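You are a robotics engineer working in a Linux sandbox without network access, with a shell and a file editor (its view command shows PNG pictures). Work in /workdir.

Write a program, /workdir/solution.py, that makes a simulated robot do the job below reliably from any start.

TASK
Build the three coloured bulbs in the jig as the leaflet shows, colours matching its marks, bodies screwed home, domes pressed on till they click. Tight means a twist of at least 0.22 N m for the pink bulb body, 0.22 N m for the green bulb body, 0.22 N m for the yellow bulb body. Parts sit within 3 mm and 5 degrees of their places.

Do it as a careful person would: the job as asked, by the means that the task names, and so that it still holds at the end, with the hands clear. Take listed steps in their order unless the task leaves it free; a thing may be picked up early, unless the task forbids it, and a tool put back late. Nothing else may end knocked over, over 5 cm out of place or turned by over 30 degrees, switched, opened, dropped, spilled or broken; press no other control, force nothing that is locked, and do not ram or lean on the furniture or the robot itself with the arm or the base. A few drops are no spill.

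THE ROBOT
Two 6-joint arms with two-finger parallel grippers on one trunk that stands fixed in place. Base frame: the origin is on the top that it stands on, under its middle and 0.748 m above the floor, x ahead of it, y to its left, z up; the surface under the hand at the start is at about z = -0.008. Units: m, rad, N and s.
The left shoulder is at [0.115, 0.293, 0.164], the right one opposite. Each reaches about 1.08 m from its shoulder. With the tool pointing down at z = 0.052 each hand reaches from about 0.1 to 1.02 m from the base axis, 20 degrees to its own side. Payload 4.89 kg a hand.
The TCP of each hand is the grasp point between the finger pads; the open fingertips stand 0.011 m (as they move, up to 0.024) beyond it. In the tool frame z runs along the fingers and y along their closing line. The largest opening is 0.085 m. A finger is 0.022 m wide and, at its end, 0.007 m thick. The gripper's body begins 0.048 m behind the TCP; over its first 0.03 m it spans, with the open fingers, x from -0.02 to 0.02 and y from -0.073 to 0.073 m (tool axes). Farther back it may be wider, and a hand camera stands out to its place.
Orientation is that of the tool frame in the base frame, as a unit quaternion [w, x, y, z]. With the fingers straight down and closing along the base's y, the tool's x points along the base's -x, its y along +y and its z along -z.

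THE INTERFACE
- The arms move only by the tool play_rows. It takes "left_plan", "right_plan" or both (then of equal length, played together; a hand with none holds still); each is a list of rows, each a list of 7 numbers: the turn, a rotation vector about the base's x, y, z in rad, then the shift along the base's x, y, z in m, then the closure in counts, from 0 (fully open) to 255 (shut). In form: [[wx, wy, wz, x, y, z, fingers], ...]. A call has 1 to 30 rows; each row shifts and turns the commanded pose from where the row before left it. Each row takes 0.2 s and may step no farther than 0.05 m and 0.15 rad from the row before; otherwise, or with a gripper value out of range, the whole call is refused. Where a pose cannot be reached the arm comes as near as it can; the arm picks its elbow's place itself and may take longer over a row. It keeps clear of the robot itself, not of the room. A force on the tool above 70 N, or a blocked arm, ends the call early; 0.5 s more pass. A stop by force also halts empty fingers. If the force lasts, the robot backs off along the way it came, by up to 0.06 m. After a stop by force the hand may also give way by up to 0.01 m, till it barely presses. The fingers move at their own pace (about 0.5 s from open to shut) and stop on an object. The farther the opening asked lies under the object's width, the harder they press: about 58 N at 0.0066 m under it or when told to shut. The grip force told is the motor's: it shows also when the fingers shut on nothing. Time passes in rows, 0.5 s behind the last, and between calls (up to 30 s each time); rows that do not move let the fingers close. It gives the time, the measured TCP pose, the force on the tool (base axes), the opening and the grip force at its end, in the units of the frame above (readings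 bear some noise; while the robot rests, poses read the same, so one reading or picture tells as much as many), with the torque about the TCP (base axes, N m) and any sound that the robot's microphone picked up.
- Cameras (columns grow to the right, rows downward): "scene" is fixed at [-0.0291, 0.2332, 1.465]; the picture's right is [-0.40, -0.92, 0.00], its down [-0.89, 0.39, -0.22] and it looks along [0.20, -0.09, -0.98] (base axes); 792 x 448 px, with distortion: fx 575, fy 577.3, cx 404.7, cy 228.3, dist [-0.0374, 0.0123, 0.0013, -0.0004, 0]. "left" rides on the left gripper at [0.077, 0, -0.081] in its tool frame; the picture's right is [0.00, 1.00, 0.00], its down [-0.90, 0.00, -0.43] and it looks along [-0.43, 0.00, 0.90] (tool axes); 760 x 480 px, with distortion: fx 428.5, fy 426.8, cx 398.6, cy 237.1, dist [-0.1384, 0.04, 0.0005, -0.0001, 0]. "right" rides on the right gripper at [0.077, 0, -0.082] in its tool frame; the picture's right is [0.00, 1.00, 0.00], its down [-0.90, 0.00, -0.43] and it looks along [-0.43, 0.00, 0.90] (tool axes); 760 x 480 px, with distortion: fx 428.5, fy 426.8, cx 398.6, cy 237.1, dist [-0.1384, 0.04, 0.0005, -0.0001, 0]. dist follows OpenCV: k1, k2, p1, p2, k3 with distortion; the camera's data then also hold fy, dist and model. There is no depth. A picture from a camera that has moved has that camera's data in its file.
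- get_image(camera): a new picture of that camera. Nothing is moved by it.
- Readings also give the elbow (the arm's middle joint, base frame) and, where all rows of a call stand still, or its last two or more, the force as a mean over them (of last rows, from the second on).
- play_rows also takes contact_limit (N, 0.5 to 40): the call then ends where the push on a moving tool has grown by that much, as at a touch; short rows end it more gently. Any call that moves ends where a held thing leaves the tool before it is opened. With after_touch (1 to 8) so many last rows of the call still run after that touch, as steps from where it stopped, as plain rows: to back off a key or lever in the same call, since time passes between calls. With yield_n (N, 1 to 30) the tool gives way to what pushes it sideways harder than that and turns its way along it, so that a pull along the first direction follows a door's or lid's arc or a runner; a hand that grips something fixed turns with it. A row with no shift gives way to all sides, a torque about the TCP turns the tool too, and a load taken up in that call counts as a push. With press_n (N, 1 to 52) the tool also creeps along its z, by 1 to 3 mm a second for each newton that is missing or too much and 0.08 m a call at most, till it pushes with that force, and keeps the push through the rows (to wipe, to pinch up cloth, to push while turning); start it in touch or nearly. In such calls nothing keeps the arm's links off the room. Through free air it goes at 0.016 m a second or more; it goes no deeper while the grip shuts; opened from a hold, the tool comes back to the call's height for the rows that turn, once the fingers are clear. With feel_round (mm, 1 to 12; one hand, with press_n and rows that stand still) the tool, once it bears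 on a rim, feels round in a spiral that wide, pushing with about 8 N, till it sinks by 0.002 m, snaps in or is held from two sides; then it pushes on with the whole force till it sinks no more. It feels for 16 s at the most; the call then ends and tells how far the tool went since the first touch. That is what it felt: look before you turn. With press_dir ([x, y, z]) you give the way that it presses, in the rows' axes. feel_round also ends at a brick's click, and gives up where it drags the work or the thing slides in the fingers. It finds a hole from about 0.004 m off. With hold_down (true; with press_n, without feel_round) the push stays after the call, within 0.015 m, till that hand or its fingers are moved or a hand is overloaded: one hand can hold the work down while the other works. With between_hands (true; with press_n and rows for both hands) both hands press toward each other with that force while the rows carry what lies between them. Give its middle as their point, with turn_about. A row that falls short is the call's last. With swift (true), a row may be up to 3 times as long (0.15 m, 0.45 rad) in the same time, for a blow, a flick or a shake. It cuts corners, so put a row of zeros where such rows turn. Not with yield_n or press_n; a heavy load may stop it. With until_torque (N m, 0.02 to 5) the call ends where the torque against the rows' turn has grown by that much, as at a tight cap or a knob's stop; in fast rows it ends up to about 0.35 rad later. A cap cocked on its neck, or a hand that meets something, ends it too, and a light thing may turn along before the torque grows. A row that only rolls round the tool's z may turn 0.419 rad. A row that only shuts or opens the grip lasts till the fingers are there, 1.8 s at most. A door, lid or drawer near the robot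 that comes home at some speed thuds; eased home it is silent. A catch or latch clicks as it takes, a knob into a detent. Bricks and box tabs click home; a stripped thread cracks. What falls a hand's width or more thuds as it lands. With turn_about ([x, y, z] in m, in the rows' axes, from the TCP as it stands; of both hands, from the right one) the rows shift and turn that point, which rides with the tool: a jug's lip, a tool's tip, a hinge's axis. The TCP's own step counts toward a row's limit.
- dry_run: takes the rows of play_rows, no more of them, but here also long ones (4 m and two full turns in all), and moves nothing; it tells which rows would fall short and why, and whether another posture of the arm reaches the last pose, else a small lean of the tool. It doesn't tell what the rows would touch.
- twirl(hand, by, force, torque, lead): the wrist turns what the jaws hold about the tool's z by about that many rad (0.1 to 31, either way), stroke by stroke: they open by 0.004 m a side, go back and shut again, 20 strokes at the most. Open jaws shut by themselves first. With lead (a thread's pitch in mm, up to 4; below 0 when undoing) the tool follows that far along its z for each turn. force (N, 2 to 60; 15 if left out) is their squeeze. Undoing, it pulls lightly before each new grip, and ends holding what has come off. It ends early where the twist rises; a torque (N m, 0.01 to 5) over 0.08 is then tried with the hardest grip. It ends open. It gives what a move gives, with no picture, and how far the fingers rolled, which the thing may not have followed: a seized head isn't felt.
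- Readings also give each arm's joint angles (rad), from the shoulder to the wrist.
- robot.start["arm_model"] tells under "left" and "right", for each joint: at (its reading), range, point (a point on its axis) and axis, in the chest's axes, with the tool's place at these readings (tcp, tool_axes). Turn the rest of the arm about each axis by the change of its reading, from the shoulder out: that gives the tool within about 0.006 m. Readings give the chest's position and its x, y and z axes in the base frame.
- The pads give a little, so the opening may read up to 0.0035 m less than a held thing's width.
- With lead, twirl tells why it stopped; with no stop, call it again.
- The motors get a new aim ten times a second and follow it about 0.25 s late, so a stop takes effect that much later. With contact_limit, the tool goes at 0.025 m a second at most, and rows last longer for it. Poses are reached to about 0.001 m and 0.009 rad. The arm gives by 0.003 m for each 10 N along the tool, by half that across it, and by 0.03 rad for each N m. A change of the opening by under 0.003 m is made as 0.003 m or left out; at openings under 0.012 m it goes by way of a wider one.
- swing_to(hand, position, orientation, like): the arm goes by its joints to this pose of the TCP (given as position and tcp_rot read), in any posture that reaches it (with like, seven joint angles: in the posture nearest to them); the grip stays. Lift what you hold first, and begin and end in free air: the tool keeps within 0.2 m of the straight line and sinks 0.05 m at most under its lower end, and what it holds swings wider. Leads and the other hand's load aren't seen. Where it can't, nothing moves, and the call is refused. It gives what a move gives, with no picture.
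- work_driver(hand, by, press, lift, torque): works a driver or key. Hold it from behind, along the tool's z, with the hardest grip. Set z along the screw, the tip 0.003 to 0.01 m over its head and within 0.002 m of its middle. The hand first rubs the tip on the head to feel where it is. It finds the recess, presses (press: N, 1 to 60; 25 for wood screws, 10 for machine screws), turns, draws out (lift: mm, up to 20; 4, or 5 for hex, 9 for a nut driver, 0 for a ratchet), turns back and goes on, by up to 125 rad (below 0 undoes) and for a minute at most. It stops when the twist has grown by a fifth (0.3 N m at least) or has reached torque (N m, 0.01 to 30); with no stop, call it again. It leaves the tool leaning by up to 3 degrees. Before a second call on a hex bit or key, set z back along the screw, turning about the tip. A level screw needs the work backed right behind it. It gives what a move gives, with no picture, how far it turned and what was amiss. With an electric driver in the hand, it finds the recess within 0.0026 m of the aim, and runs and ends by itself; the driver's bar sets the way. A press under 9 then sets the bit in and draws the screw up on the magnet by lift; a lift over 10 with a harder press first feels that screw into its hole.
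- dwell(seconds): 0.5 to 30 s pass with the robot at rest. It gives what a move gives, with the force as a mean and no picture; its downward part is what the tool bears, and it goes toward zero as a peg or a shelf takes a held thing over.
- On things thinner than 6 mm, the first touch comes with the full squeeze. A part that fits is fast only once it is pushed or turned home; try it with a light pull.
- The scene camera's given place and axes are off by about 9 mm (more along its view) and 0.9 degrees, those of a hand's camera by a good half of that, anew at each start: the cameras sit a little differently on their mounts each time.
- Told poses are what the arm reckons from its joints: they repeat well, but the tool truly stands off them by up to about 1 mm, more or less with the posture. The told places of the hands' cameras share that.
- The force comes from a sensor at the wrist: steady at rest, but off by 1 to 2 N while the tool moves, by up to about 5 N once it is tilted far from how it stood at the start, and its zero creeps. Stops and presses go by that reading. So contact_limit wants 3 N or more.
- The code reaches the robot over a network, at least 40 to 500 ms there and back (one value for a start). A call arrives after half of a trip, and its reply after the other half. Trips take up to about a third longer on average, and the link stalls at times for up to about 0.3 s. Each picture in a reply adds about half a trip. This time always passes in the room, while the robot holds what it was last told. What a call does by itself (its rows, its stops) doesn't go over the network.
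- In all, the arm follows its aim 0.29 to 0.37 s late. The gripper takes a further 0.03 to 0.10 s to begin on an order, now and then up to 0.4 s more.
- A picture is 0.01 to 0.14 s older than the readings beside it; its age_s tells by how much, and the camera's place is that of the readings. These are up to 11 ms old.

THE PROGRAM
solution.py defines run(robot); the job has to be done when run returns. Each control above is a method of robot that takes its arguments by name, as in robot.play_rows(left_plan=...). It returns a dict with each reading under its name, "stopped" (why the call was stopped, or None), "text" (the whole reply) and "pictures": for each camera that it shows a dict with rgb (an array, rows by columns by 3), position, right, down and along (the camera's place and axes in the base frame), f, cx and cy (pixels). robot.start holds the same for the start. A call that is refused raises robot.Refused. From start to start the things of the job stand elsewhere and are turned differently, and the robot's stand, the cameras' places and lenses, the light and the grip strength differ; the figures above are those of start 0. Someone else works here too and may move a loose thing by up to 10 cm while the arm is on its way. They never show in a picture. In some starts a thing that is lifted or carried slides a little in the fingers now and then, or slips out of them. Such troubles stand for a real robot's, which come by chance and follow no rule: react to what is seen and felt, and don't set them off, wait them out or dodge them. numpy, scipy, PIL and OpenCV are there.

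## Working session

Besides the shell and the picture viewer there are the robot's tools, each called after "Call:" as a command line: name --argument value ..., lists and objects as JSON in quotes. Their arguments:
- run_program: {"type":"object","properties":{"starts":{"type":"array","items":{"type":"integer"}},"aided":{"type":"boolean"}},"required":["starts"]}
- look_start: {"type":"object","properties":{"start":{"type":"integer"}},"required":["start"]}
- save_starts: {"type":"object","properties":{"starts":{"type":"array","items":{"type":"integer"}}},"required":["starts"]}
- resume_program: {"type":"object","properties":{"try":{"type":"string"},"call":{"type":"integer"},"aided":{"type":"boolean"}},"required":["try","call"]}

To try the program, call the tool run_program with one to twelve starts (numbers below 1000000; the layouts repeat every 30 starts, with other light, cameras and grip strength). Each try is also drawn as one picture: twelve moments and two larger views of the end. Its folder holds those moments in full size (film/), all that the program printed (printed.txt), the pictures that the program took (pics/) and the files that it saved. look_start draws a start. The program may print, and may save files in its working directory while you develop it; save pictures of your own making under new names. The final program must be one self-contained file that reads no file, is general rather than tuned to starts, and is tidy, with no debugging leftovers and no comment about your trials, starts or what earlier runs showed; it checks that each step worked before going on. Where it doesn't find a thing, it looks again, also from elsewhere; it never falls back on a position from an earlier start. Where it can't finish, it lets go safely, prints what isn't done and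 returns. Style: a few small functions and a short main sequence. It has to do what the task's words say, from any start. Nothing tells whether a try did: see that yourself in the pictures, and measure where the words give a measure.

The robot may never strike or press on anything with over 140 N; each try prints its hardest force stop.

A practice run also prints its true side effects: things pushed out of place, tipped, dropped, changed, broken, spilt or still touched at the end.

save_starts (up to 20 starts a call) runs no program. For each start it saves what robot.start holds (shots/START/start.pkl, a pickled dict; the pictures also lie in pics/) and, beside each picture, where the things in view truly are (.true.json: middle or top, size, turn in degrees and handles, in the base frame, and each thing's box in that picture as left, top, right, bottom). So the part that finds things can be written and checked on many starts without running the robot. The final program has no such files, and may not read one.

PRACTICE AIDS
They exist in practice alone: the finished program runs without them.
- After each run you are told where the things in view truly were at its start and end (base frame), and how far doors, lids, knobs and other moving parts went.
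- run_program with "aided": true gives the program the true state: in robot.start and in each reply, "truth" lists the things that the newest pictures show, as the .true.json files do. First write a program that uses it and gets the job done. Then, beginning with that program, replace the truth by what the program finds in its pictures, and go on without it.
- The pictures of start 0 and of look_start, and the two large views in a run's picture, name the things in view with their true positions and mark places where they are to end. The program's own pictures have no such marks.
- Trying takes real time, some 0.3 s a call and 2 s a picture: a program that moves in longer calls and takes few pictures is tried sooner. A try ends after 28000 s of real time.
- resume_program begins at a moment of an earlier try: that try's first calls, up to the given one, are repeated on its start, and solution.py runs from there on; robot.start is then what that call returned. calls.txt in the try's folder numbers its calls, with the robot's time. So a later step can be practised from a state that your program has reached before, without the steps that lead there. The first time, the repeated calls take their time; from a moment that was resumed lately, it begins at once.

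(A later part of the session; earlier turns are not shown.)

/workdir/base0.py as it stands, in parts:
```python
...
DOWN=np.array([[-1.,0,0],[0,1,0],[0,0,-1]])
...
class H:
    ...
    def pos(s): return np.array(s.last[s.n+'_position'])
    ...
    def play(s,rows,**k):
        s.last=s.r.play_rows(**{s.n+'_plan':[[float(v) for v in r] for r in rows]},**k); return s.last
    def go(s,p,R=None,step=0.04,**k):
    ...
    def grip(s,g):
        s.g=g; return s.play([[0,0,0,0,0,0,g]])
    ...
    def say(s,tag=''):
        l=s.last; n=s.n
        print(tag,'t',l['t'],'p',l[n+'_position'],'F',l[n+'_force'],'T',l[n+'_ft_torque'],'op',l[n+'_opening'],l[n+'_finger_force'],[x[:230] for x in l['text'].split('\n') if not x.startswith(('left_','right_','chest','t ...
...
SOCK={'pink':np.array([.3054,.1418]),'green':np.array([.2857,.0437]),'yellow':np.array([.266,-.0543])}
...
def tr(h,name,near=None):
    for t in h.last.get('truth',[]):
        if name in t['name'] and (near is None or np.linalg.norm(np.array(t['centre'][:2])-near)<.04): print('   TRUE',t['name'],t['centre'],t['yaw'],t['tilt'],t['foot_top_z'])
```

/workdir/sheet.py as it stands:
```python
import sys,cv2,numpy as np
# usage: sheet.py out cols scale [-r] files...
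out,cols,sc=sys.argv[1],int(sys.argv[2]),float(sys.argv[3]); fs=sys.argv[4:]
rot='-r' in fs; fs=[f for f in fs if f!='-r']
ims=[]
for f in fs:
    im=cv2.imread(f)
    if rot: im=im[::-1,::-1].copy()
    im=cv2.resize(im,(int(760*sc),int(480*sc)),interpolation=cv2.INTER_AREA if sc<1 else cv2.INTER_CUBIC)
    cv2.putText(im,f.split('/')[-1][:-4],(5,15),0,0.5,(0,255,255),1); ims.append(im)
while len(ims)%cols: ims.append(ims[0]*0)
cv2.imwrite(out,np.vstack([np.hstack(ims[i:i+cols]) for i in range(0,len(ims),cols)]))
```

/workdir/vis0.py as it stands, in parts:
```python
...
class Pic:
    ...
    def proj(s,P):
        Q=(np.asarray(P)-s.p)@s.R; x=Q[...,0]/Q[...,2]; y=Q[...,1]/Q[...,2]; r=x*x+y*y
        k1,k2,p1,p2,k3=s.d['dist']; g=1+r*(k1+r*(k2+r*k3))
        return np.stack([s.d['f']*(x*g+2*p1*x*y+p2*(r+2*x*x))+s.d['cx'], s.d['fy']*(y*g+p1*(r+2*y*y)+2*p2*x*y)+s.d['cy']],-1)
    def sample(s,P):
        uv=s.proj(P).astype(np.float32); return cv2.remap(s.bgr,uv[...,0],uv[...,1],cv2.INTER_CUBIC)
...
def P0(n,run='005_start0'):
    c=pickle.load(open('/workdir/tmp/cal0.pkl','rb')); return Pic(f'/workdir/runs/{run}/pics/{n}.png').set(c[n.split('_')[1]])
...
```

```bash
cd /workdir && cut -c1-220 runs/009*/printed.txt | sed 's/ *$//'
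```

```text
down t 90.2 p [0.3334, 0.4496, 0.0526] F [1.0, -0.6, 0.1] T [0.08, 0.14, 0.03] op 0.052 0.0 []
grip t 91.6 p [0.3334, 0.4496, 0.0526] F [-0.3, -0.6, 0.6] T [0.1, -0.06, 0.03] op 0.012 57.6 []
   TRUE bulb driver [0.333, 0.449, 0.019] 172.0 1 [-0.008, 0.045]
over t 98.7 p [0.2665, -0.0547, 0.1399] F [0.7, -0.3, 0.1] T [0.04, 0.07, 0.0] op 0.012 57.6 []
   TRUE bulb driver [0.266, -0.055, 0.106] 172.0 0 [0.079, 0.133]
touch t 102.6 p [0.2668, -0.0545, 0.1007] F [-0.2, 0.8, 0.0] T [-0.07, -0.03, 0.02] op 0.012 57.9 ["stopped in row 16 (left hand): the force on the tool changed by as much as was asked; the commanded pose now lies on the
   TRUE bulb driver [0.266, -0.055, 0.067] 172.0 1 [0.04, 0.094]
rel t 103.7 p [0.2667, -0.0545, 0.1006] F [-0.3, 0.7, -0.7] T [-0.08, -0.04, 0.01] op 0.0284 0.0 []
up t 105.1 p [0.2658, -0.0539, 0.19] F [-0.4, 0.1, -0.5] T [-0.02, -0.05, -0.01] op 0.0284 0.0 []
   TRUE bulb driver [0.266, -0.055, 0.067] 172.0 0 [0.04, 0.093]
down t 111.2 p [0.3728, 0.3774, 0.0207] F [0.1, 0.0, 0.4] T [0.0, 0.01, 0.02] op 0.0756 0.1 []
grip t 113.3 p [0.3728, 0.3773, 0.0208] F [-0.1, -0.4, 0.7] T [0.05, -0.04, 0.0] op 0.0456 58.2 []
   TRUE heat sink [0.372, 0.377, 0.0] 58.0 0 [-0.008, 0.007]
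over t 120.0 p [0.2668, -0.0539, 0.1349] F [-0.1, 0.4, -0.4] T [-0.05, -0.03, 0.01] op 0.0456 57.4 []
   TRUE heat sink [0.266, -0.054, 0.114] 59.0 0 [0.106, 0.122]
touch t 123.7 p [0.2665, -0.0545, 0.0989] F [0.9, 0.0, 1.5] T [-0.02, 0.1, -0.01] op 0.0456 57.2 ["stopped in row 15 (left hand): the force on the tool changed by as much as was asked; the commanded pose now lies on the
   TRUE heat sink [0.266, -0.054, 0.078] 59.0 0 [0.07, 0.085]
rel t 124.8 p [0.2664, -0.0545, 0.0988] F [0.5, 0.1, 1.0] T [0.0, 0.09, 0.0] op 0.0612 0.0 []
up t 126.2 p [0.2656, -0.054, 0.1901] F [-0.2, -0.1, -0.7] T [0.01, -0.01, -0.01] op 0.0612 0.1 []
   TRUE heat sink [0.266, -0.054, 0.078] 59.0 0 [0.07, 0.085]
down t 143.0 p [0.3074, -0.2191, 0.0191] F [-0.2, 0.6, 0.0] T [-0.07, -0.03, 0.02] op 0.052 0.1 []
grip t 144.4 p [0.3074, -0.2191, 0.0193] F [-0.6, -0.1, 1.3] T [0.02, -0.09, 0.0] op 0.0188 58.0 []
   TRUE green light disc [0.307, -0.219, -0.002] 131.0 0 [-0.008, 0.004]
over t 149.7 p [0.2666, -0.0539, 0.1495] F [0.3, -0.2, 0.6] T [0.04, 0.05, 0.02] op 0.0188 57.9 []
   TRUE green light disc [0.266, -0.054, 0.128] 131.0 0 [0.122, 0.134]
touch t 153.5 p [0.2667, -0.0543, 0.1128] F [0.2, -0.2, 1.6] T [0.04, 0.0, 0.02] op 0.0188 57.8 ["stopped in row 15 (right hand): the force on the tool changed by as much as was asked; the commanded pose now lies on the
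   TRUE green light disc [0.266, -0.054, 0.091] 131.0 0 [0.085, 0.097]
rel t 154.6 p [0.2667, -0.0543, 0.1128] F [0.0, -0.2, 0.5] T [0.04, 0.01, 0.03] op 0.0384 0.1 []
up t 155.8 p [0.2655, -0.054, 0.1897] F [0.0, 0.1, 0.1] T [0.01, 0.0, 0.0] op 0.0384 0.0 []
   TRUE green light disc [0.266, -0.054, 0.091] 131.0 0 [0.085, 0.097]
down t 160.5 p [0.4142, -0.1581, 0.0153] F [-0.3, 0.1, 0.4] T [-0.01, -0.04, 0.02] op 0.0852 0.0 []
grip t 162.6 p [0.4143, -0.1578, 0.016] F [0.2, 0.2, 3.2] T [-0.01, 0.09, 0.01] op 0.0492 52.9 []
   TRUE yellow bulb dome [0.414, -0.158, 0.013] -76.0 0 [-0.008, 0.034]
over t 168.7 p [0.2659, -0.0544, 0.1342] F [0.0, 0.3, 0.0] T [-0.04, 0.0, 0.03] op 0.0552 58.4 []
   TRUE yellow bulb dome [0.266, -0.054, 0.132] -76.0 0 [0.111, 0.153]
touch t 172.2 p [0.2662, -0.0537, 0.1006] F [0.0, -0.3, 2.1] T [0.0, 0.02, 0.01] op 0.0552 57.5 ["stopped in row 14 (right hand): the force on the tool changed by as much as was asked; the commanded pose now lies on the
   TRUE yellow bulb dome [0.266, -0.054, 0.099] -76.0 0 [0.077, 0.12]
press t 174.0 p [0.2663, -0.0538, 0.1004] F [-1.2, -0.9, 9.8] T [-0.05, 0.05, 0.02] op 0.0552 57.6 []
   TRUE yellow bulb dome [0.266, -0.054, 0.099] -76.0 0 [0.077, 0.12]
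press t 175.7 p [0.2664, -0.0537, 0.1003] F [-2.4, -2.6, 14.7] T [-0.04, 0.08, 0.02] op 0.0552 57.9 []
   TRUE yellow bulb dome [0.267, -0.054, 0.098] -76.0 0 [0.077, 0.12]
press t 177.5 p [0.2662, -0.0542, 0.0992] F [-3.5, -3.7, 20.1] T [-0.24, 0.22, 0.0] op 0.0552 57.9 ['heard: snap']
   TRUE yellow bulb dome [0.266, -0.054, 0.097] -76.0 0 [0.076, 0.119]
press t 179.3 p [0.2663, -0.0542, 0.0992] F [-4.0, -4.2, 22.9] T [-0.2, 0.13, 0.03] op 0.0552 57.4 []
   TRUE yellow bulb dome [0.266, -0.054, 0.097] -76.0 0 [0.076, 0.119]
press t 181.0 p [0.2664, -0.0542, 0.0992] F [-4.9, -4.9, 28.0] T [-0.26, 0.07, 0.14] op 0.0552 57.9 []
   TRUE yellow bulb dome [0.266, -0.054, 0.097] -76.0 0 [0.076, 0.119]
press t 182.8 p [0.2664, -0.0542, 0.0991] F [-7.1, -6.1, 36.7] T [-0.33, 0.12, 0.12] op 0.0552 57.7 []
   TRUE yellow bulb dome [0.266, -0.054, 0.097] -76.0 0 [0.076, 0.119]
press t 184.6 p [0.2664, -0.0542, 0.0991] F [-8.2, -6.2, 39.5] T [-0.46, 0.1, -0.01] op 0.0552 58.0 []
   TRUE yellow bulb dome [0.266, -0.054, 0.097] -76.0 0 [0.076, 0.119]
press t 186.3 p [0.2664, -0.0541, 0.0991] F [-9.3, -7.0, 44.5] T [-0.51, 0.13, -0.08] op 0.0552 58.0 []
   TRUE yellow bulb dome [0.266, -0.054, 0.097] -76.0 0 [0.076, 0.119]
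press t 188.1 p [0.2663, -0.0542, 0.099] F [-9.7, -8.4, 49.8] T [-0.42, 0.19, -0.07] op 0.0552 57.8 []
   TRUE yellow bulb dome [0.266, -0.054, 0.097] -76.0 0 [0.076, 0.119]
rel t 190.1 p [0.2662, -0.0542, 0.099] F [-0.2, -0.4, 0.4] T [0.08, -0.03, 0.02] op 0.0792 0.1 []
up t 191.5 p [0.2663, -0.0544, 0.1713] F [0.3, -0.3, 0.0] T [0.05, 0.05, 0.02] op 0.0792 0.1 []
   TRUE yellow bulb dome [0.266, -0.054, 0.097] -76.0 0 [0.076, 0.119]
done
```

```bash
cd /workdir
cd runs/009_start0/pics; python3 /workdir/sheet.py /workdir/tmp/a.png 5 0.42 -r $(ls *.png | grep -v ^000 | tail -20)
```

```text
(no output)
```

View /workdir/tmp/a.png

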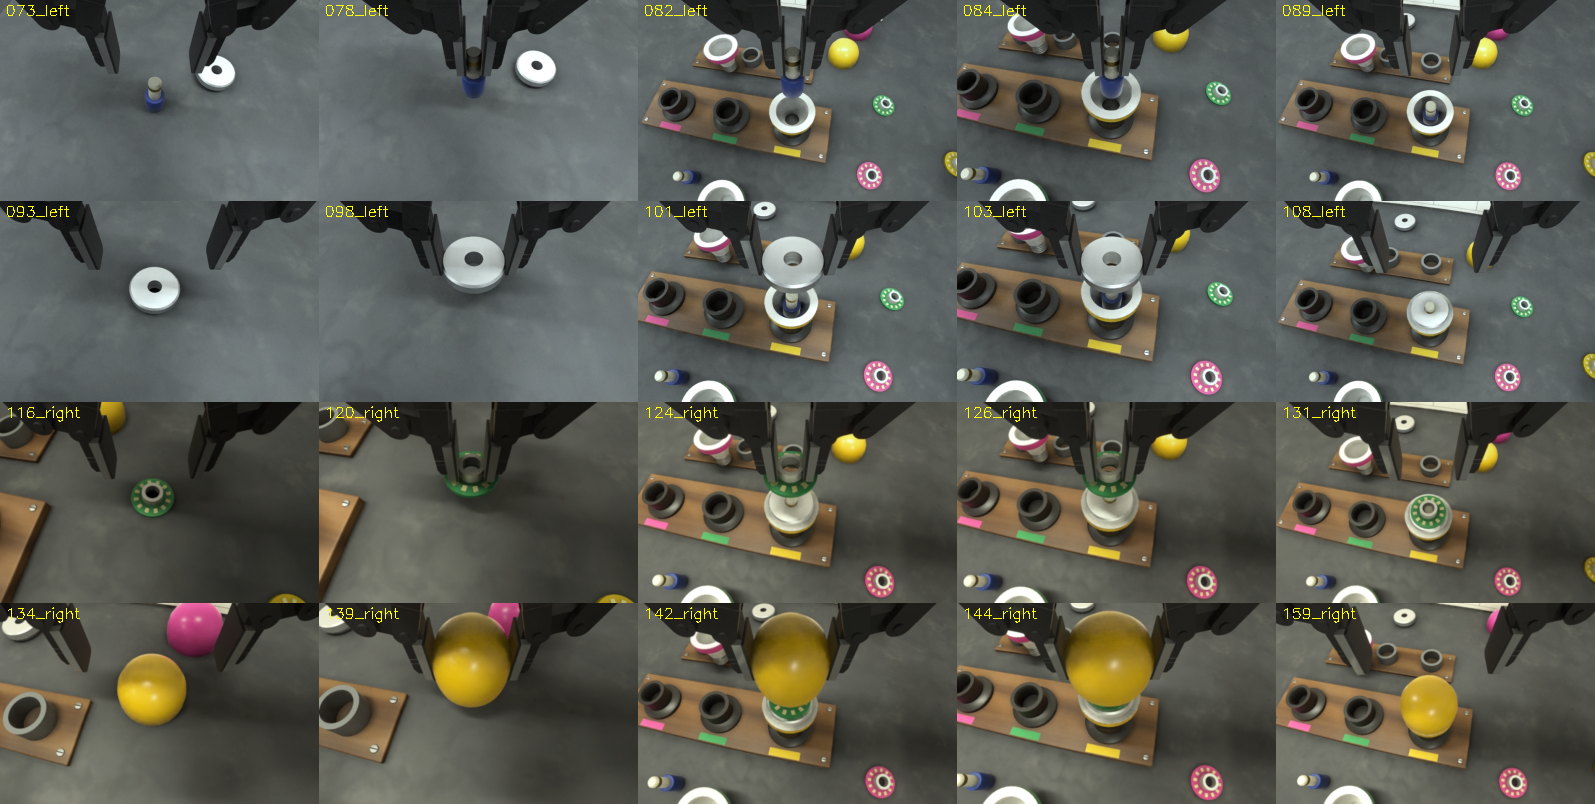

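```bash
cd /workdir && cp base0.py solution.py; cat >> solution.py <<'E'
def put(robot,h,name,xy,gh,foot,opn,rel,g=255,Rm=DOWN,clear=.03,offs=(),s=SOCK['yellow'],z0=0):
    h.g=opn
    h.go([*xy,.16],Rm); h.go([*xy,Z+z0+gh+.02],Rm)
    h.go([*xy,Z+z0+gh],Rm,step=.007); h.say('down')
    h.grip(g); h.say('grip'); tr(h,name,xy)
    h.go([*xy,Z+gh+.14],Rm); h.go([*s,Z+gh+.14],Rm)
    for o in list(offs)+[(0,0)]:
        t=s+np.array(o)/1000
        h.go([*t,Z+gh+foot+clear],Rm); e0=(h.pos()[:2]-t)*1000
        h.go([*t,Z+gh+foot+clear],Rm); e1=(h.pos()[:2]-t)*1000
        h.play([[0,0,0,0,0,-.003,g]]*int(clear/.003+3),contact_limit=6)
        T=[x for x in h.last['truth'] if name in x['name'] and np.linalg.norm(x['centre'][:2]-s)<.03]
        print(name,o,'err',e0.round(1),e1.round(1),'end',((h.pos()-[*s,Z+gh+foot])*1000).round(1),h.last[h.n+'_force'],[(x['centre'],x['tilt']) for x in T],h.last.get('heard'))
        if o!=(0,0):
            h.play([[0,0,0,0,0,.003,g]]*int((Z+gh+foot+clear-h.pos()[2])/.003+1),contact_limit=15)
            if h.last['stopped']: h.say('stuck'); break
    h.grip(rel)
    h.go([*s,.19],Rm)
def run(robot):
    L=H(robot,'left'); R=H(robot,'right'); L.g=50
    s=SOCK['yellow']
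    L.go([*s,.16]); L.go([*s,.16],DOWN)
    put(robot,L,'body',np.array([.158,.0293]),.062,.0276,0,30,clear=.02,offs=[(6,0),(4.5,0),(3.5,0),(2.5,0),(1.5,0)],s=SOCK['green'])
    put(robot,L,'driver',np.array([.333,.45]),.060,.048,100,170,clear=.04,offs=[(5,0),(3,0),(0,3),(2,0),(0,2),(1,0)])
    put(robot,L,'sink',np.array([.372,.377]),.028,.078,30,70,clear=.027,offs=[(4,0),(3,0),(0,3),(2,0),(0,2),(1,0)])
    L.go([.4,.6,.25])
    R.go([.307,-.219,.2],DOWN)
    put(robot,R,'disc',np.array([.3068,-.2191]),.0275,.0935,100,140,clear=.012,offs=[(4,0),(3,0),(0,3),(2,0),(0,2),(1,0)])
    put(robot,R,'dome',np.array([.414,-.158]),.021,.0837,0,20,g=115,clear=.027,offs=[(8,0),(6,0),(4,0),(3,0),(0,3),(2,0),(0,2),(1,0)])
    print('done'+' '*3000)
E
```

```text
(no output)
```

Call:
resume_program --try "008_start0" --call 50 --aided true

```text
start 0: the program ran to its end; ended at 378 s after 183 calls; force stops 0; side effects: none; picture: runs/010_start0/film.png
truly, at the start (base frame, m): bulb driver middle [0.189, 0.095, 0.019], turned -157.0 degrees; heat sink middle [0.372, 0.377, 0.0], turned 58.0 degrees; pink light disc middle [0.19, -0.172, -0.002], turned 16.0 degrees; bulb driver middle [0.333, 0.45, 0.019], turned 172.0 degrees; heat sink middle [0.51, -0.003, 0.0], turned -33.0 degrees; green light disc middle [0.307, -0.219, -0.002], turned 131.0 degrees; bulb driver middle [0.093, 0.117, 0.019], turned 167.0 degrees; yellow light disc middle [0.199, -0.325, -0.002], turned 7.0 degrees; pink bulb body middle [0.386, 0.06, 0.029], turned -84.0 degrees; pink bulb dome middle [0.49, -0.204, 0.013], turned 168.0 degrees; green bulb body middle [0.158, 0.029, 0.023], turned 157.0 degrees; green bulb dome middle [0.035, -0.179, 0.013], turned 176.0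 degrees; yellow bulb body middle [0.492, 0.239, 0.023], turned -120.0 degrees; yellow bulb dome middle [0.414, -0.158, 0.013], turned -77.0 degrees; leaflet middle [0.661, -0.085, 0.125], turned -102.0 degrees
truly, at the end (base frame, m): bulb driver middle [0.189, 0.095, 0.019], turned -157.0 degrees; pink light disc middle [0.19, -0.172, -0.002], turned 16.0 degrees; heat sink middle [0.51, -0.003, 0.0], turned -33.0 degrees; green light disc middle [0.267, -0.054, 0.091], turned 132.0 degrees; bulb driver middle [0.093, 0.117, 0.019], turned 167.0 degrees; yellow light disc middle [0.199, -0.325, -0.002], turned 7.0 degrees; pink bulb body middle [0.386, 0.06, 0.029], turned -84.0 degrees; pink bulb dome middle [0.49, -0.204, 0.013], turned 168.0 degrees; green bulb body middle [0.286, 0.044, 0.051], turned 156.0 degrees; green bulb dome middle [0.035, -0.179, 0.013], turned 176.0 degrees; yellow bulb body middle [0.266, -0.054, 0.045], turned 61.0 degrees; yellow bulb dome middle [0.266, -0.054, 0.099], turned -76.0 degrees; leaflet middle [0.661, -0.085, 0.125], turned -102.0 degrees
```

```bash
cd /workdir && cut -c1-220 runs/010*/printed.txt | sed 's/ *$//'
```

```text
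down t 88.4 p [0.1584, 0.0294, 0.0546] F [0.9, -0.2, -0.2] T [0.03, 0.12, -0.01] op 0.0848 0.1 []
grip t 90.2 p [0.1586, 0.029, 0.0551] F [-0.2, 0.1, 2.9] T [0.07, 0.04, 0.01] op 0.0556 58.1 []
   TRUE green bulb body [0.158, 0.029, 0.023] 157.0 0 [-0.008, 0.054]
body (6, 0) err [-0.8  0.2] [ 0.3 -0.3] end [ 5.6 -0.2 13.2] [-1.0, -0.5, -0.2] [([0.29, 0.044, 0.063], 1)] None
body (4.5, 0) err [0. 0.] [-0.2  0.1] end [ 4.2 -0.6 10.6] [-0.2, 0.2, -0.8] [([0.289, 0.043, 0.061], 2)] None
body (3.5, 0) err [ 0.5 -0.2] [-0.5  0.2] end [ 3.4 -0.2  1.3] [-0.1, -0.7, 1.0] [([0.287, 0.044, 0.052], 3)] None
body (2.5, 0) err [0.5 0.1] [-0.4  0.5] end [ 0.8 -0.4  0.6] [-3.3, 0.3, -2.2] [([0.286, 0.044, 0.051], 0)] None
body (1.5, 0) err [ 0.2 -0.8] [-0.2  0.5] end [ 0.7 -0.2  1. ] [-0.1, -0.5, 0.4] [([0.286, 0.044, 0.051], 0)] None
body (0, 0) err [0.2 0.2] [-0.1 -0.8] end [ 0.7 -0.4  1.4] [0.4, -0.1, 0.4] [([0.286, 0.044, 0.051], 0)] None
down t 135.3 p [0.3331, 0.4497, 0.0523] F [0.1, 0.0, -0.1] T [0.0, 0.01, 0.01] op 0.052 0.0 []
grip t 136.7 p [0.3332, 0.4497, 0.0525] F [0.3, 0.2, 0.0] T [-0.03, 0.03, 0.02] op 0.012 57.9 []
   TRUE bulb driver [0.333, 0.449, 0.019] 172.0 0 [-0.008, 0.045]
driver (5, 0) err [ 0.7 -0.3] [-0.4  0.1] end [ 3.7 -0.2 12.4] [-2.0, -0.5, 0.9] [([0.269, -0.054, 0.079], 0)] None
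driver (3, 0) err [-0.2  0. ] [-0.3  0. ] end [ 2.3 -0.5 10. ] [-0.2, 0.8, -0.7] [([0.268, -0.055, 0.077], 0)] None
driver (0, 3) err [ 0.1 -0.3] [ 0.1 -0.3] end [-0.2  1.7  9.6] [0.4, -3.1, 1.0] [([0.266, -0.053, 0.076], 1)] None
driver (2, 0) err [ 0.4 -0.6] [-0.2  0.2] end [ 1.  -0.2  0.2] [-0.4, 0.6, 1.0] [([0.267, -0.054, 0.067], 0)] None
driver (0, 2) err [-0.1  0.5] [0.  0.3] end [0.  1.1 9.1] [1.6, -2.1, -0.1] [([0.266, -0.053, 0.076], 0)] None
driver (1, 0) err [ 0.  -0.4] [ 0.  -0.4] end [ 0.8 -0.2 -0.1] [-0.5, -0.8, 0.2] [([0.267, -0.054, 0.067], 0)] None
driver (0, 0) err [0.7 0.1] [-0.3  0.6] end [-0.2  0.2  0. ] [0.2, 0.1, -0.5] [([0.266, -0.054, 0.067], 0)] None
down t 206.3 p [0.3713, 0.3769, 0.0205] F [-0.4, -0.3, 0.3] T [0.04, -0.06, 0.01] op 0.0752 0.1 []
grip t 208.4 p [0.3717, 0.377, 0.0207] F [-0.2, -0.2, 3.4] T [0.06, -0.05, -0.01] op 0.0456 57.0 []
   TRUE heat sink [0.372, 0.377, 0.0] 58.0 0 [-0.008, 0.007]
sink (4, 0) err [0.7 0.4] [ 0.  -0.6] end [ 4.5 -0.6 23.5] [0.2, 0.3, 0.8] [([0.271, -0.055, 0.101], 0)] None
sink (3, 0) err [-0.3  0.2] [-0.2  0.2] end [ 3.   0.1 23.4] [0.3, 0.2, 0.9] [([0.27, -0.054, 0.101], 0)] None
sink (0, 3) err [ 0.9 -0.1] [-0.1  0.3] end [-0.1  3.1 23.6] [0.6, 0.7, -0.2] [([0.267, -0.051, 0.101], 0)] None
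sink (2, 0) err [ 0.  -0.4] [ 0.  -0.4] end [ 1.2 -0.4  5.4] [-1.0, 0.1, 0.5] [([0.268, -0.055, 0.083], 0)] None
sink (0, 2) err [ 0.3 -0.2] [ 0.3 -0.2] end [0.1 1.  4.7] [-0.1, -0.4, -1.0] [([0.267, -0.053, 0.082], 0)] None
sink (1, 0) err [-0.5 -0.3] [0.6 0.1] end [ 0.4 -0.2  5. ] [-0.4, -0.2, -0.3] [([0.267, -0.054, 0.082], 0)] None
sink (0, 0) err [-0.1 -0.1] [-0.2  0. ] end [ 0.6 -0.5  0.3] [-0.3, -0.2, -0.2] [([0.267, -0.055, 0.078], 0)] None
down t 266.2 p [0.307, -0.2188, 0.0196] F [-0.3, -0.5, 0.7] T [0.06, -0.04, 0.03] op 0.052 0.2 []
grip t 267.6 p [0.307, -0.2187, 0.0197] F [-0.6, -0.1, 0.9] T [0.03, -0.06, 0.03] op 0.0188 57.8 []
   TRUE green light disc [0.307, -0.219, -0.002] 131.0 0 [-0.008, 0.004]
disc (4, 0) err [-0.5  0.1] [ 0.7 -0.3] end [5.  0.2 7.4] [-0.4, -0.2, 1.6] [([0.271, -0.054, 0.099], 0)] None
disc (3, 0) err [ 0.5 -0.3] [-0.6 -0.1] end [ 2.7  0.1 -0.7] [-0.2, -0.9, 1.6] [([0.269, -0.054, 0.091], 0)] None
disc (0, 3) err [-0.1 -0.1] [-0.4 -0.2] end [0.5 3.6 7.7] [-0.5, -0.3, 1.6] [([0.266, -0.051, 0.099], 0)] None
disc (2, 0) err [0.  0.1] [0. 0.] end [ 2.5  0.2 -0.8] [-0.5, -0.1, 1.9] [([0.268, -0.054, 0.091], 0)] None
disc (0, 2) err [-0.6 -0.5] [0.6 0.2] end [ 0.9  2.3 -0.6] [-0.1, -0.2, 1.4] [([0.267, -0.052, 0.091], 0)] None
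disc (1, 0) err [-0.1  0.1] [-0.3  0.4] end [ 0.6  0.5 -0.7] [-0.1, 0.0, 0.9] [([0.267, -0.054, 0.091], 0)] None
disc (0, 0) err [ 0.3 -0.6] [-0.6  0. ] end [-0.3  0.7 -0.8] [-0.4, -0.1, 1.7] [([0.266, -0.054, 0.091], 0)] None
down t 313.2 p [0.4139, -0.1577, 0.0132] F [0.2, -0.3, 0.7] T [0.06, 0.02, 0.02] op 0.0852 0.1 []
grip t 314.4 p [0.414, -0.1583, 0.0139] F [0.1, -0.3, 3.2] T [-0.02, 0.05, 0.01] op 0.0508 29.8 []
   TRUE yellow bulb dome [0.414, -0.158, 0.013] -77.0 0 [-0.008, 0.034]
dome (8, 0) err [0.2 0.5] [-0.4 -0.3] end [ 7.9 -0.4 11.9] [-0.1, 0.2, 1.6] [([0.274, -0.055, 0.109], 0)] None
dome (6, 0) err [0.1 0.4] [0.3 0.3] end [ 6.1 -0.2 11.9] [1.2, 0.2, 2.0] [([0.272, -0.055, 0.109], 0)] None
dome (4, 0) err [-0.2 -0.3] [0.1 0.4] end [3.4 0.3 8.3] [-0.6, -0.6, 1.3] [([0.27, -0.054, 0.105], 0)] None
dome (3, 0) err [0.9 0.6] [-0.7 -0.2] end [ 2.3 -0.3  1.5] [-1.0, 0.0, 1.7] [([0.269, -0.054, 0.099], 0)] None
dome (0, 3) err [0.  0.2] [-0.1  0.2] end [-0.1  2.8  8.1] [-0.1, 0.2, 0.1] [([0.266, -0.051, 0.105], 0)] None
dome (2, 0) err [0.3 0.8] [ 0.  -0.4] end [ 0.6 -0.3  2.7] [-3.7, 0.6, -0.2] [([0.267, -0.055, 0.1], 0)] None
dome (0, 2) err [0.5 0.1] [0.4 0.1] end [0.3 2.  1.4] [-0.8, -0.1, 1.9] [([0.267, -0.052, 0.099], 0)] None
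dome (1, 0) err [-0.4  0.6] [ 0.  -0.7] end [ 0.5 -0.2  1.3] [-1.4, -0.5, 1.1] [([0.267, -0.055, 0.099], 0)] None
dome (0, 0) err [-0.4 -0.2] [-0.3 -0.2] end [ 0.1 -0.2  1.4] [-0.3, -0.6, 1.9] [([0.266, -0.054, 0.099], 0)] None
done
```

```bash
cd /workdir
mkdir -p src && cat > src/10_geometry.py <<'E'
# ---------------------------------------------------------------- geometry

UP = np.array([0.0, 0.0, 1.0])
DOWNWARD = np.diag([-1.0, 1.0, -1.0])


def unit(v):
    return v / np.maximum(np.linalg.norm(v, axis=-1, keepdims=True), 1e-12)


def turn(axis, angle):
    """Rotation matrices about the x, y or z axis."""
    return Rotation.from_rotvec(np.multiply.outer(angle, np.eye(3)["xyz".index(axis)])).as_matrix()


def pose_of(position=(0, 0, 0), rotation=np.eye(3)):
    position = np.asarray(position, float)
    pose = np.zeros(np.broadcast_shapes(position.shape[:-1], rotation.shape[:-2]) + (4, 4))
    pose[..., :3, :3], pose[..., :3, 3], pose[..., 3, 3] = rotation, position, 1
    return pose


def moved(pose, change):
    """The pose turned about its own origin by change[:3] and shifted by change[3:]."""
    return pose_of(pose[:3, 3] + change[3:], Rotation.from_rotvec(change[:3]).as_matrix() @ pose[:3, :3])


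def change_between(a, b):
    return np.r_[Rotation.from_matrix(b[:3, :3] @ a[:3, :3].T).as_rotvec(), b[:3, 3] - a[:3, 3]]


def raised(pose, height):
    return pose_of(UP * height) @ pose


def to_world(pose, points):
    return points @ np.swapaxes(pose[..., :3, :3], -1, -2) + (pose[..., None, :3, 3] if pose.ndim > 2 else pose[:3, 3])


def to_local(pose, points):
    return (points - pose[:3, 3]) @ pose[:3, :3]


def lean(pose):
    """Angle between the pose's z axis and straight up."""
    return np.arccos(np.clip(pose[..., 2, 2], -1, 1))


def distance_to(solid, points):
    """Signed distance to a box (pose, three half sizes) or a cylinder (pose, radius and half height)."""
    pose, half = solid
    p = abs(to_local(pose, points))
    if len(half) == 2:
        p = np.stack([np.hypot(p[..., 0], p[..., 1]), p[..., 2]], -1)
    out = p - half
    return np.linalg.norm(np.maximum(out, 0), axis=-1) + np.minimum(out.max(-1), 0)


E
cat > src/20_arm.py <<'E'
# ---------------------------------------------------------------- the arms' shape (the left mirrors the right)

MIRROR = {"right": np.eye(4), "left": np.diag([1.0, -1.0, 1.0, 1.0])}
HUB = np.array([0.06, -0.42, 0.1637])
UPPER_ARM, FOREARM, SIDESTEP, WRIST, TOOL = 0.425, 0.392, 0.134, 0.1, 0.242
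JOINT_RANGE = np.array([[-2.9, -1.5, 0.3, -1.0, 0.3, -2.95], [2.9, 1.85, 2.8, 4.6, 2.84, 2.95]])
CAMERA_AT, CAMERA_ALONG = np.array([0.077, 0, -0.081]), np.array([-0.43, 0, 0.903])
MAST = [(pose_of([0, 0, 0.04]), (0.055, 0.05)),
        (pose_of([-0.02, 0, 0.1]), (0.1, 0.035, 0.025)),
        (pose_of([-0.1, 0, 0.5], turn("y", -0.26)), (0.025, 0.45))]


def tool_pose(side, joints):
    swing, lift, elbow, pitch, yaw, roll = np.moveaxis(np.asarray(joints, float), -1, 0)
    slope = lift + elbow - pitch
    out = UPPER_ARM * np.sin(lift) + FOREARM * np.sin(lift + elbow) + WRIST * np.cos(slope)
    high = UPPER_ARM * np.cos(lift) + FOREARM * np.cos(lift + elbow) - WRIST * np.sin(slope)
    wrist = pose_of(np.stack([out, SIDESTEP + 0 * out, high], -1),
                    turn("y", slope) @ turn("x", np.pi / 2 - yaw) @ turn("z", -roll) @ DOWNWARD)
    return MIRROR[side] @ pose_of(HUB, turn("z", swing)) @ wrist @ pose_of(UP * TOOL) @ MIRROR[side]


def joints_for(side, poses):
    """Elbow-up joint angles for each tool pose, and whether the arm reaches it."""
    poses = MIRROR[side] @ poses @ MIRROR[side]
    x, y, z = (poses[:, :3, 3] - TOOL * poses[:, :3, 2] - HUB).T
    radius = np.maximum(np.hypot(x, y), SIDESTEP)
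    swing = (np.arctan2(y, x) - np.arcsin(SIDESTEP / radius) + np.pi) % (2 * np.pi) - np.pi
    r = turn("z", -swing) @ poses[:, :3, :3] @ DOWNWARD
    slope = np.arctan2(r[:, 0, 2], r[:, 2, 2])
    out, high = np.sqrt(radius ** 2 - SIDESTEP ** 2) - WRIST * np.cos(slope), z + WRIST * np.sin(slope)
    elbow = np.arccos(np.clip((out ** 2 + high ** 2 - UPPER_ARM ** 2 - FOREARM ** 2) / (2 * UPPER_ARM * FOREARM), -1, 1))
    lift = np.arctan2(out, high) - np.arctan2(FOREARM * np.sin(elbow), UPPER_ARM + FOREARM * np.cos(elbow))
    joints = np.stack([swing, lift, elbow, lift + elbow - slope, np.arccos(np.clip(-r[:, 1, 2], -1, 1)),
                       -np.arctan2(r[:, 1, 0], r[:, 1, 1])], -1)
    return joints, (radius > 0.17) & ((joints > JOINT_RANGE[0]) & (joints < JOINT_RANGE[1])).all(-1)


def arm_balls(side, joints):
    """Centres and radii of balls that cover the arm; the first 14 are its column, shoulder and upper arm."""
    swing, lift, elbow, pitch = joints.T[:4]
    across, zero = np.array([0.0, 1.0, 0.0]), np.zeros((len(joints), 3))
    bend = turn("y", lift)[..., 2] * UPPER_ARM
    end = bend + turn("y", lift + elbow)[..., 2] * FOREARM
    knuckle, ahead = end + SIDESTEP * across, turn("y", lift + elbow - pitch)[..., 0]
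    links = [(zero - 0.15 * UP, zero, 0.078, 4), (zero + 0.08 * across, zero + 0.15 * across, 0.068, 2),
             (zero + 0.138 * across, bend + 0.138 * across, 0.058, 8), (bend + 0.15 * across, bend, 0.068, 3),
             (bend, end, 0.048, 8), (end - 0.015 * across, knuckle, 0.046, 4),
             (knuckle - 0.02 * ahead, knuckle + WRIST * ahead, 0.046, 3)]
    centres = np.concatenate([np.linspace(a, b, n, axis=1) for a, b, _, n in links], 1)
    radii = np.concatenate([[radius] * n for _, _, radius, n in links])
    return to_world(MIRROR[side] @ pose_of(HUB, turn("z", swing)), centres), radii


def fingertip(opening):
    """How far the fingertips stand beyond the TCP."""
    return np.sqrt(0.057 ** 2 - (opening / 2 - 0.005) ** 2) - 0.0328


def hand_balls(opening):
    """Rows of x, y, z, radius in the tool frame that cover the gripper and its camera."""
    y, tip = opening / 2, fingertip(opening)
    finger = [(x, y + 0.0037, tip - back, 0.0045) for x in (-0.0075, 0, 0.0075) for back in (0.0042, 0.012)]
    finger += [(x * wide, y + out, tip - back, radius) for x in (-1, 1) for wide, out, back, radius in
               ((0.005, 0.007, 0.022, 0.008), (0.004, 0.01, 0.034, 0.011), (0.006, 0.015, 0.048, 0.015))]
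    finger += [(0, 0.024 + 0.75 * y, tip - 0.066, 0.02), (0, 0.043 + 0.25 * y, -0.066, 0.021)]
    stem = [(0, 0, z, 0.042) for z in np.linspace(-0.09, -0.26, 6)]
    camera = [(0.05, 0, -0.115, 0.025), (0.085, -0.012, -0.094, 0.026), (0.085, 0.012, -0.094, 0.026)]
    return np.vstack([finger, np.array(finger) * [1, -1, 1, 1], stem, camera])


E
cat > src/00_head.py <<'E'
"""Builds three coloured bulbs in the jig: bodies, drivers, heat sinks, light discs, domes."""
from dataclasses import dataclass, replace

import cv2
import numpy as np
from scipy.optimize import least_squares
from scipy.spatial.transform import Rotation

E
cat src/00*.py src/10*.py src/20*.py > tmp/k.py; python3 - <<'E'
import sys; sys.path.insert(0,'tmp')
from k import *
from vis0 import Pic,P0
import pickle
np.set_printoptions(precision=4,suppress=True,linewidth=150)
def draw(p,im,C,R,col):
    for c,r in zip(C,R):
        z=(c-p.p)@p.R[:,2]
        if z>.1 and np.abs(((c-p.p)@p.R)[:2]/z).max()<1.1: cv2.circle(im,tuple(int(v) for v in p.proj(c)),max(1,int(r*p.d['f']/z)),col,1)
def solid_pts(s):
    pose,h=s
    if len(h)==2: a=np.linspace(0,6.28,12); return to_world(pose,np.array([[h[0]*np.cos(t),h[0]*np.sin(t),z] for t in a for z in np.linspace(-h[1],h[1],int(h[1]*20)+2)]))
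    return to_world(pose,np.array([[x,y,z] for x in np.linspace(-h[0],h[0],8) for y in (-h[1],h[1]) for z in (-h[2],h[2])]))
ims=[]
for s in (6,14,5,3):
    d=pickle.load(open(f'shots/{s}/start.pkl','rb')); p=Pic(f'shots/{s}/pics/000_scene.png'); im=p.bgr.copy()
    for side in ('left','right'):
        q=np.delete(d[side+'_joint angles'],2); T=tool_pose(side,q)
        print(T[:3,3]-d[side+'_position'],abs(joints_for(side,T[None])[0]-q).max())
        C,R=arm_balls(side,q[None]); draw(p,im,C[0],R,(0,255,0)); B=hand_balls(.085); draw(p,im,to_world(T,B[:,:3]),B[:,3],(0,255,255))
    for m in MAST: P=solid_pts(m); draw(p,im,P,P[:,0]*0,(0,0,255))
    ims.append(im)
cv2.imwrite('tmp/a.png',np.vstack([np.hstack(ims[:2]),np.hstack(ims[2:])]))
T=tool_pose('right',[0.607, 0.037, 1.691, 2.08, 1.929, 0.759]); print(T[:3,3],Rotation.from_matrix(T[:3,:3]).as_quat(scalar_first=True),joints_for('right',T[None]))
def hit(s,uv,z):
    p=Pic(f'shots/{s}/pics/000_scene.png'); K=np.array([[p.d['f'],0,p.d['cx']],[0,p.d['fy'],p.d['cy']],[0,0,1]]); x=cv2.undistortPoints(np.array(uv,float).reshape(-1,1,2),K,np.array(p.d['dist'],float))[:,0]
    d=np.c_[x,np.ones(len(x))]@p.R.T; return (p.p+d*((z-p.p[2])/d[:,2:]))[:,:2].round(2).tolist()
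print('0 wall',hit(0,[(680,78),(790,275)],-.748),'table',hit(0,[(622,2),(706,291),(170,420),(100,112)],0))
print('26 wall',hit(26,[(705,330),(722,445)],-.748),'table',hit(26,[(628,100),(690,410),(200,66)],0))
print('28 wall',hit(28,[(722,270),(738,445)],-.748),'table',hit(28,[(655,5),(680,348),(95,345)],0))
E
```

```text
[0.0003 0.0001 0.0007] 2.220446049250313e-16
[ 0.0002 -0.0007 -0.0004] 4.440892098500626e-16
[0.0003 0.0004 0.0002] 4.440892098500626e-16
[ 0.0005 -0.0001 -0.0003] 1.3877787807814457e-17
[-0.0003 -0.     -0.0007] 2.498001805406602e-16
[0.0001 0.0003 0.0002] 2.220446049250313e-16
[0.0001 0.0005 0.0002] 3.3046482217358175e-16
[ 0.      0.0005 -0.0004] 6.661338147750939e-16
[ 0.5042 -0.0517  0.3488] [ 0.2443  0.1047  0.9636 -0.0273] (array([[0.607, 0.037, 1.691, 2.08 , 1.929, 0.759]]), array([ True]))
0 wall [[0.55, -1.3], [-0.36, -1.28]] table [[0.63, -0.74], [-0.19, -0.54], [0.06, 0.82], [0.91, 0.74]]
26 wall [[0.15, -1.32], [-0.28, -1.23]] table [[0.74, -0.71], [-0.13, -0.6], [0.9, 0.67]]
28 wall [[0.4, -1.49], [-0.26, -1.64]] table [[0.93, -0.73], [0.06, -0.91], [-0.23, 0.47]]
```

View /workdir/tmp/a.png

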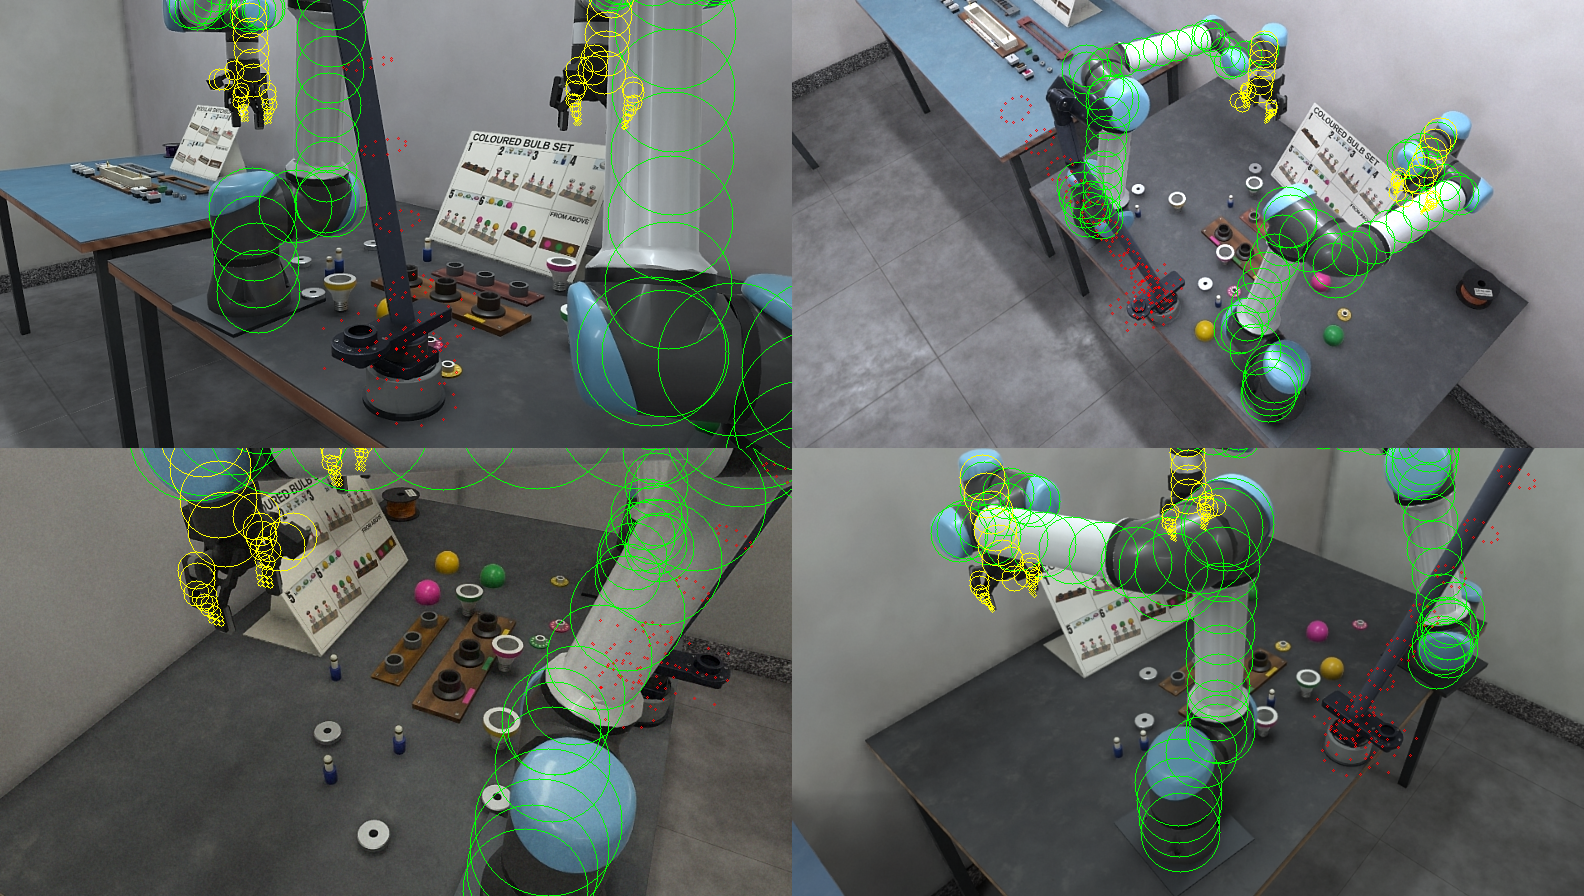

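```bash
cd /workdir && python3 - <<'E'
import sys; sys.path.insert(0,'tmp')
from k import *
from vis0 import Pic,P0
ims=[]
for p in (P0('076_left'),P0('078_left'),Pic('shots/10/pics/000_scene.png'),Pic('shots/19/pics/000_scene.png')):
    x=np.arange(-.35,.15,.002); z=np.arange(1.0,-.05,-.002)
    im=p.sample(np.stack(np.broadcast_arrays(x[None],0,z[:,None]),-1)); im=(255*(im/255.)**.7).astype(np.uint8)
    for a in range(25,250,25):
        for b in range(0,525,25): cv2.circle(im,(a,b),1,(0,0,255) if a==175 or b==500 else (0,255,0),-1)
    ims.append(im)
cv2.imwrite('tmp/a.png',np.hstack(ims))
E
```

```text
(no output)
```

View /workdir/tmp/a.png

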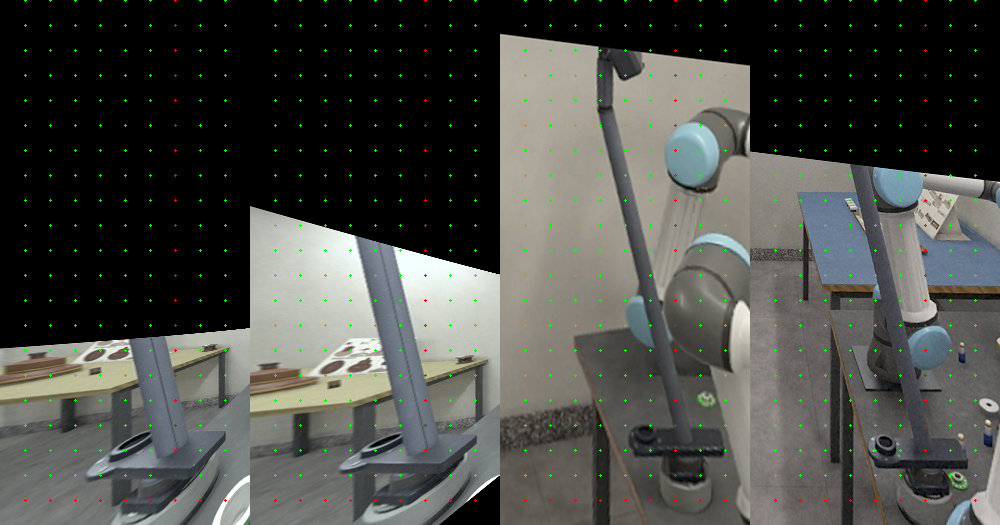

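```bash
cd /workdir && python3 - <<'E'
s=open('src/20_arm.py').read()
s=s.replace('(pose_of([-0.02, 0, 0.1]), (0.1, 0.035, 0.025))','(pose_of([-0.02, 0, 0.1]), (0.095, 0.03, 0.02))').replace('(pose_of([-0.1, 0, 0.5], turn("y", -0.26)), (0.025, 0.45))','(pose_of([-0.097, 0, 0.5], turn("y", -0.225)), (0.025, 0.42))')
open('src/20_arm.py','w').write(s)
E
cat src/00*.py src/10*.py src/20*.py > solution.py; cat >> solution.py <<'E'
import re,pickle
def run(robot):
    rng=np.random.default_rng(0); out=[]
    def rows(side,q0,q1,n):
        P=tool_pose(side,np.linspace(q0,q1,n+1)); return [[*map(float,change_between(a,b)),0] for a,b in zip(P,P[1:])]
    def goq(side,q0,q1):
        r=rows(side,q0,q1,60); robot.play_rows(**{side+'_plan':r[:30]}); x=robot.play_rows(**{side+'_plan':r[30:]}); print(x['stopped'],x[side+'_joint angles'],x[side+'_position'])
    park=np.array([-2.75,-.35,1.95,1.6,1.571,0]); home=np.array([0,-.2,1.9,1.7,1.571,0])
    goq('left',np.delete(robot.start['left_joint angles'],2),home); goq('left',home,park)
    goq('right',np.delete(robot.start['right_joint angles'],2),home)
    robot.get_image(camera='scene')
    while len(out)<500:
        if len(out)%3: a=rng.uniform(-2,2); r=rng.uniform(.08,.3); p=HUB[:2]+r*np.array([np.cos(a),np.sin(a)])
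        else: p=[rng.uniform(-.05,.25),rng.uniform(-.15,.4)]
        T=pose_of([*p,rng.uniform(.02,.15)],turn('z',rng.uniform(-3.14,3.14))@turn('y',rng.choice([0,0,.3,.6,.9,-.3,-.6,-.9]))@DOWNWARD)
        q,ok=joints_for('right',T[None])
        if not ok[0]: continue
        try: t=robot.dry_run(right_plan=rows('right',home,q[0],30))['text']
        except robot.Refused as e: print(e); continue
        out.append((q[0],t))
    pickle.dump(out,open('dry.pkl','wb'))
    print('done'+' '*3000)
E
```

```text
(no output)
```

Call:
run_program --starts '[4]'

```text
start 4: the program ran to its end; ended at 287 s after 507 calls; force stops 0; side effects: none; picture: runs/011_start4/film.png
truly, at the start (base frame, m): bulb driver middle [0.149, 0.073, 0.018], turned -175.0 degrees; heat sink middle [0.398, 0.247, -0.001], turned -134.0 degrees; pink light disc middle [0.095, -0.056, -0.003], turned 117.0 degrees; bulb driver middle [0.196, 0.226, 0.018], turned -175.0 degrees; heat sink middle [0.233, 0.291, -0.001], turned -58.0 degrees; green light disc middle [0.004, -0.196, -0.003], turned 109.0 degrees; bulb driver middle [0.379, 0.171, 0.018], turned -128.0 degrees; yellow light disc middle [0.097, -0.288, -0.003], turned 39.0 degrees; pink bulb body middle [0.128, 0.144, 0.022], turned 106.0 degrees; pink bulb dome middle [0.537, -0.216, 0.012], turned -171.0 degrees; green bulb body middle [0.312, -0.082, 0.016], turned -97.0 degrees; green bulb dome middle [0.231, -0.172, 0.012], turned 55.0 degrees; yellow bulb body middle [0.443, -0.106, 0.022], turned 18.0 degrees; yellow bulb dome middle [0.398, -0.239, 0.012], turned -76.0 degrees; leaflet middle [0.651, 0.048, 0.124], turned -97.0 degrees
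truly, at the end (base frame, m): bulb driver middle [0.149, 0.073, 0.018], turned -175.0 degrees; heat sink middle [0.398, 0.247, -0.001], turned -134.0 degrees; pink light disc middle [0.095, -0.056, -0.003], turned 117.0 degrees; bulb driver middle [0.196, 0.226, 0.018], turned -175.0 degrees; heat sink middle [0.233, 0.291, -0.001], turned -58.0 degrees; green light disc middle [0.004, -0.196, -0.003], turned 109.0 degrees; bulb driver middle [0.379, 0.171, 0.018], turned -128.0 degrees; heat sink middle [0.296, 0.453, -0.001], turned -93.0 degrees; pink bulb body middle [0.128, 0.144, 0.022], turned 106.0 degrees; pink bulb dome middle [0.537, -0.216, 0.012], turned -171.0 degrees; green bulb body middle [0.312, -0.082, 0.016], turned -97.0 degrees; green bulb dome middle [0.231, -0.172, 0.012], turned 55.0 degrees; yellow bulb body middle [0.443, -0.106, 0.022], turned 18.0 degrees; yellow bulb dome middle [0.398, -0.239, 0.012], turned -76.0 degrees; flex spool middle [0.574, -0.589, 0.021], turned -60.0 degrees; leaflet middle [0.651, 0.048, 0.124], turned -97.0 degrees
```

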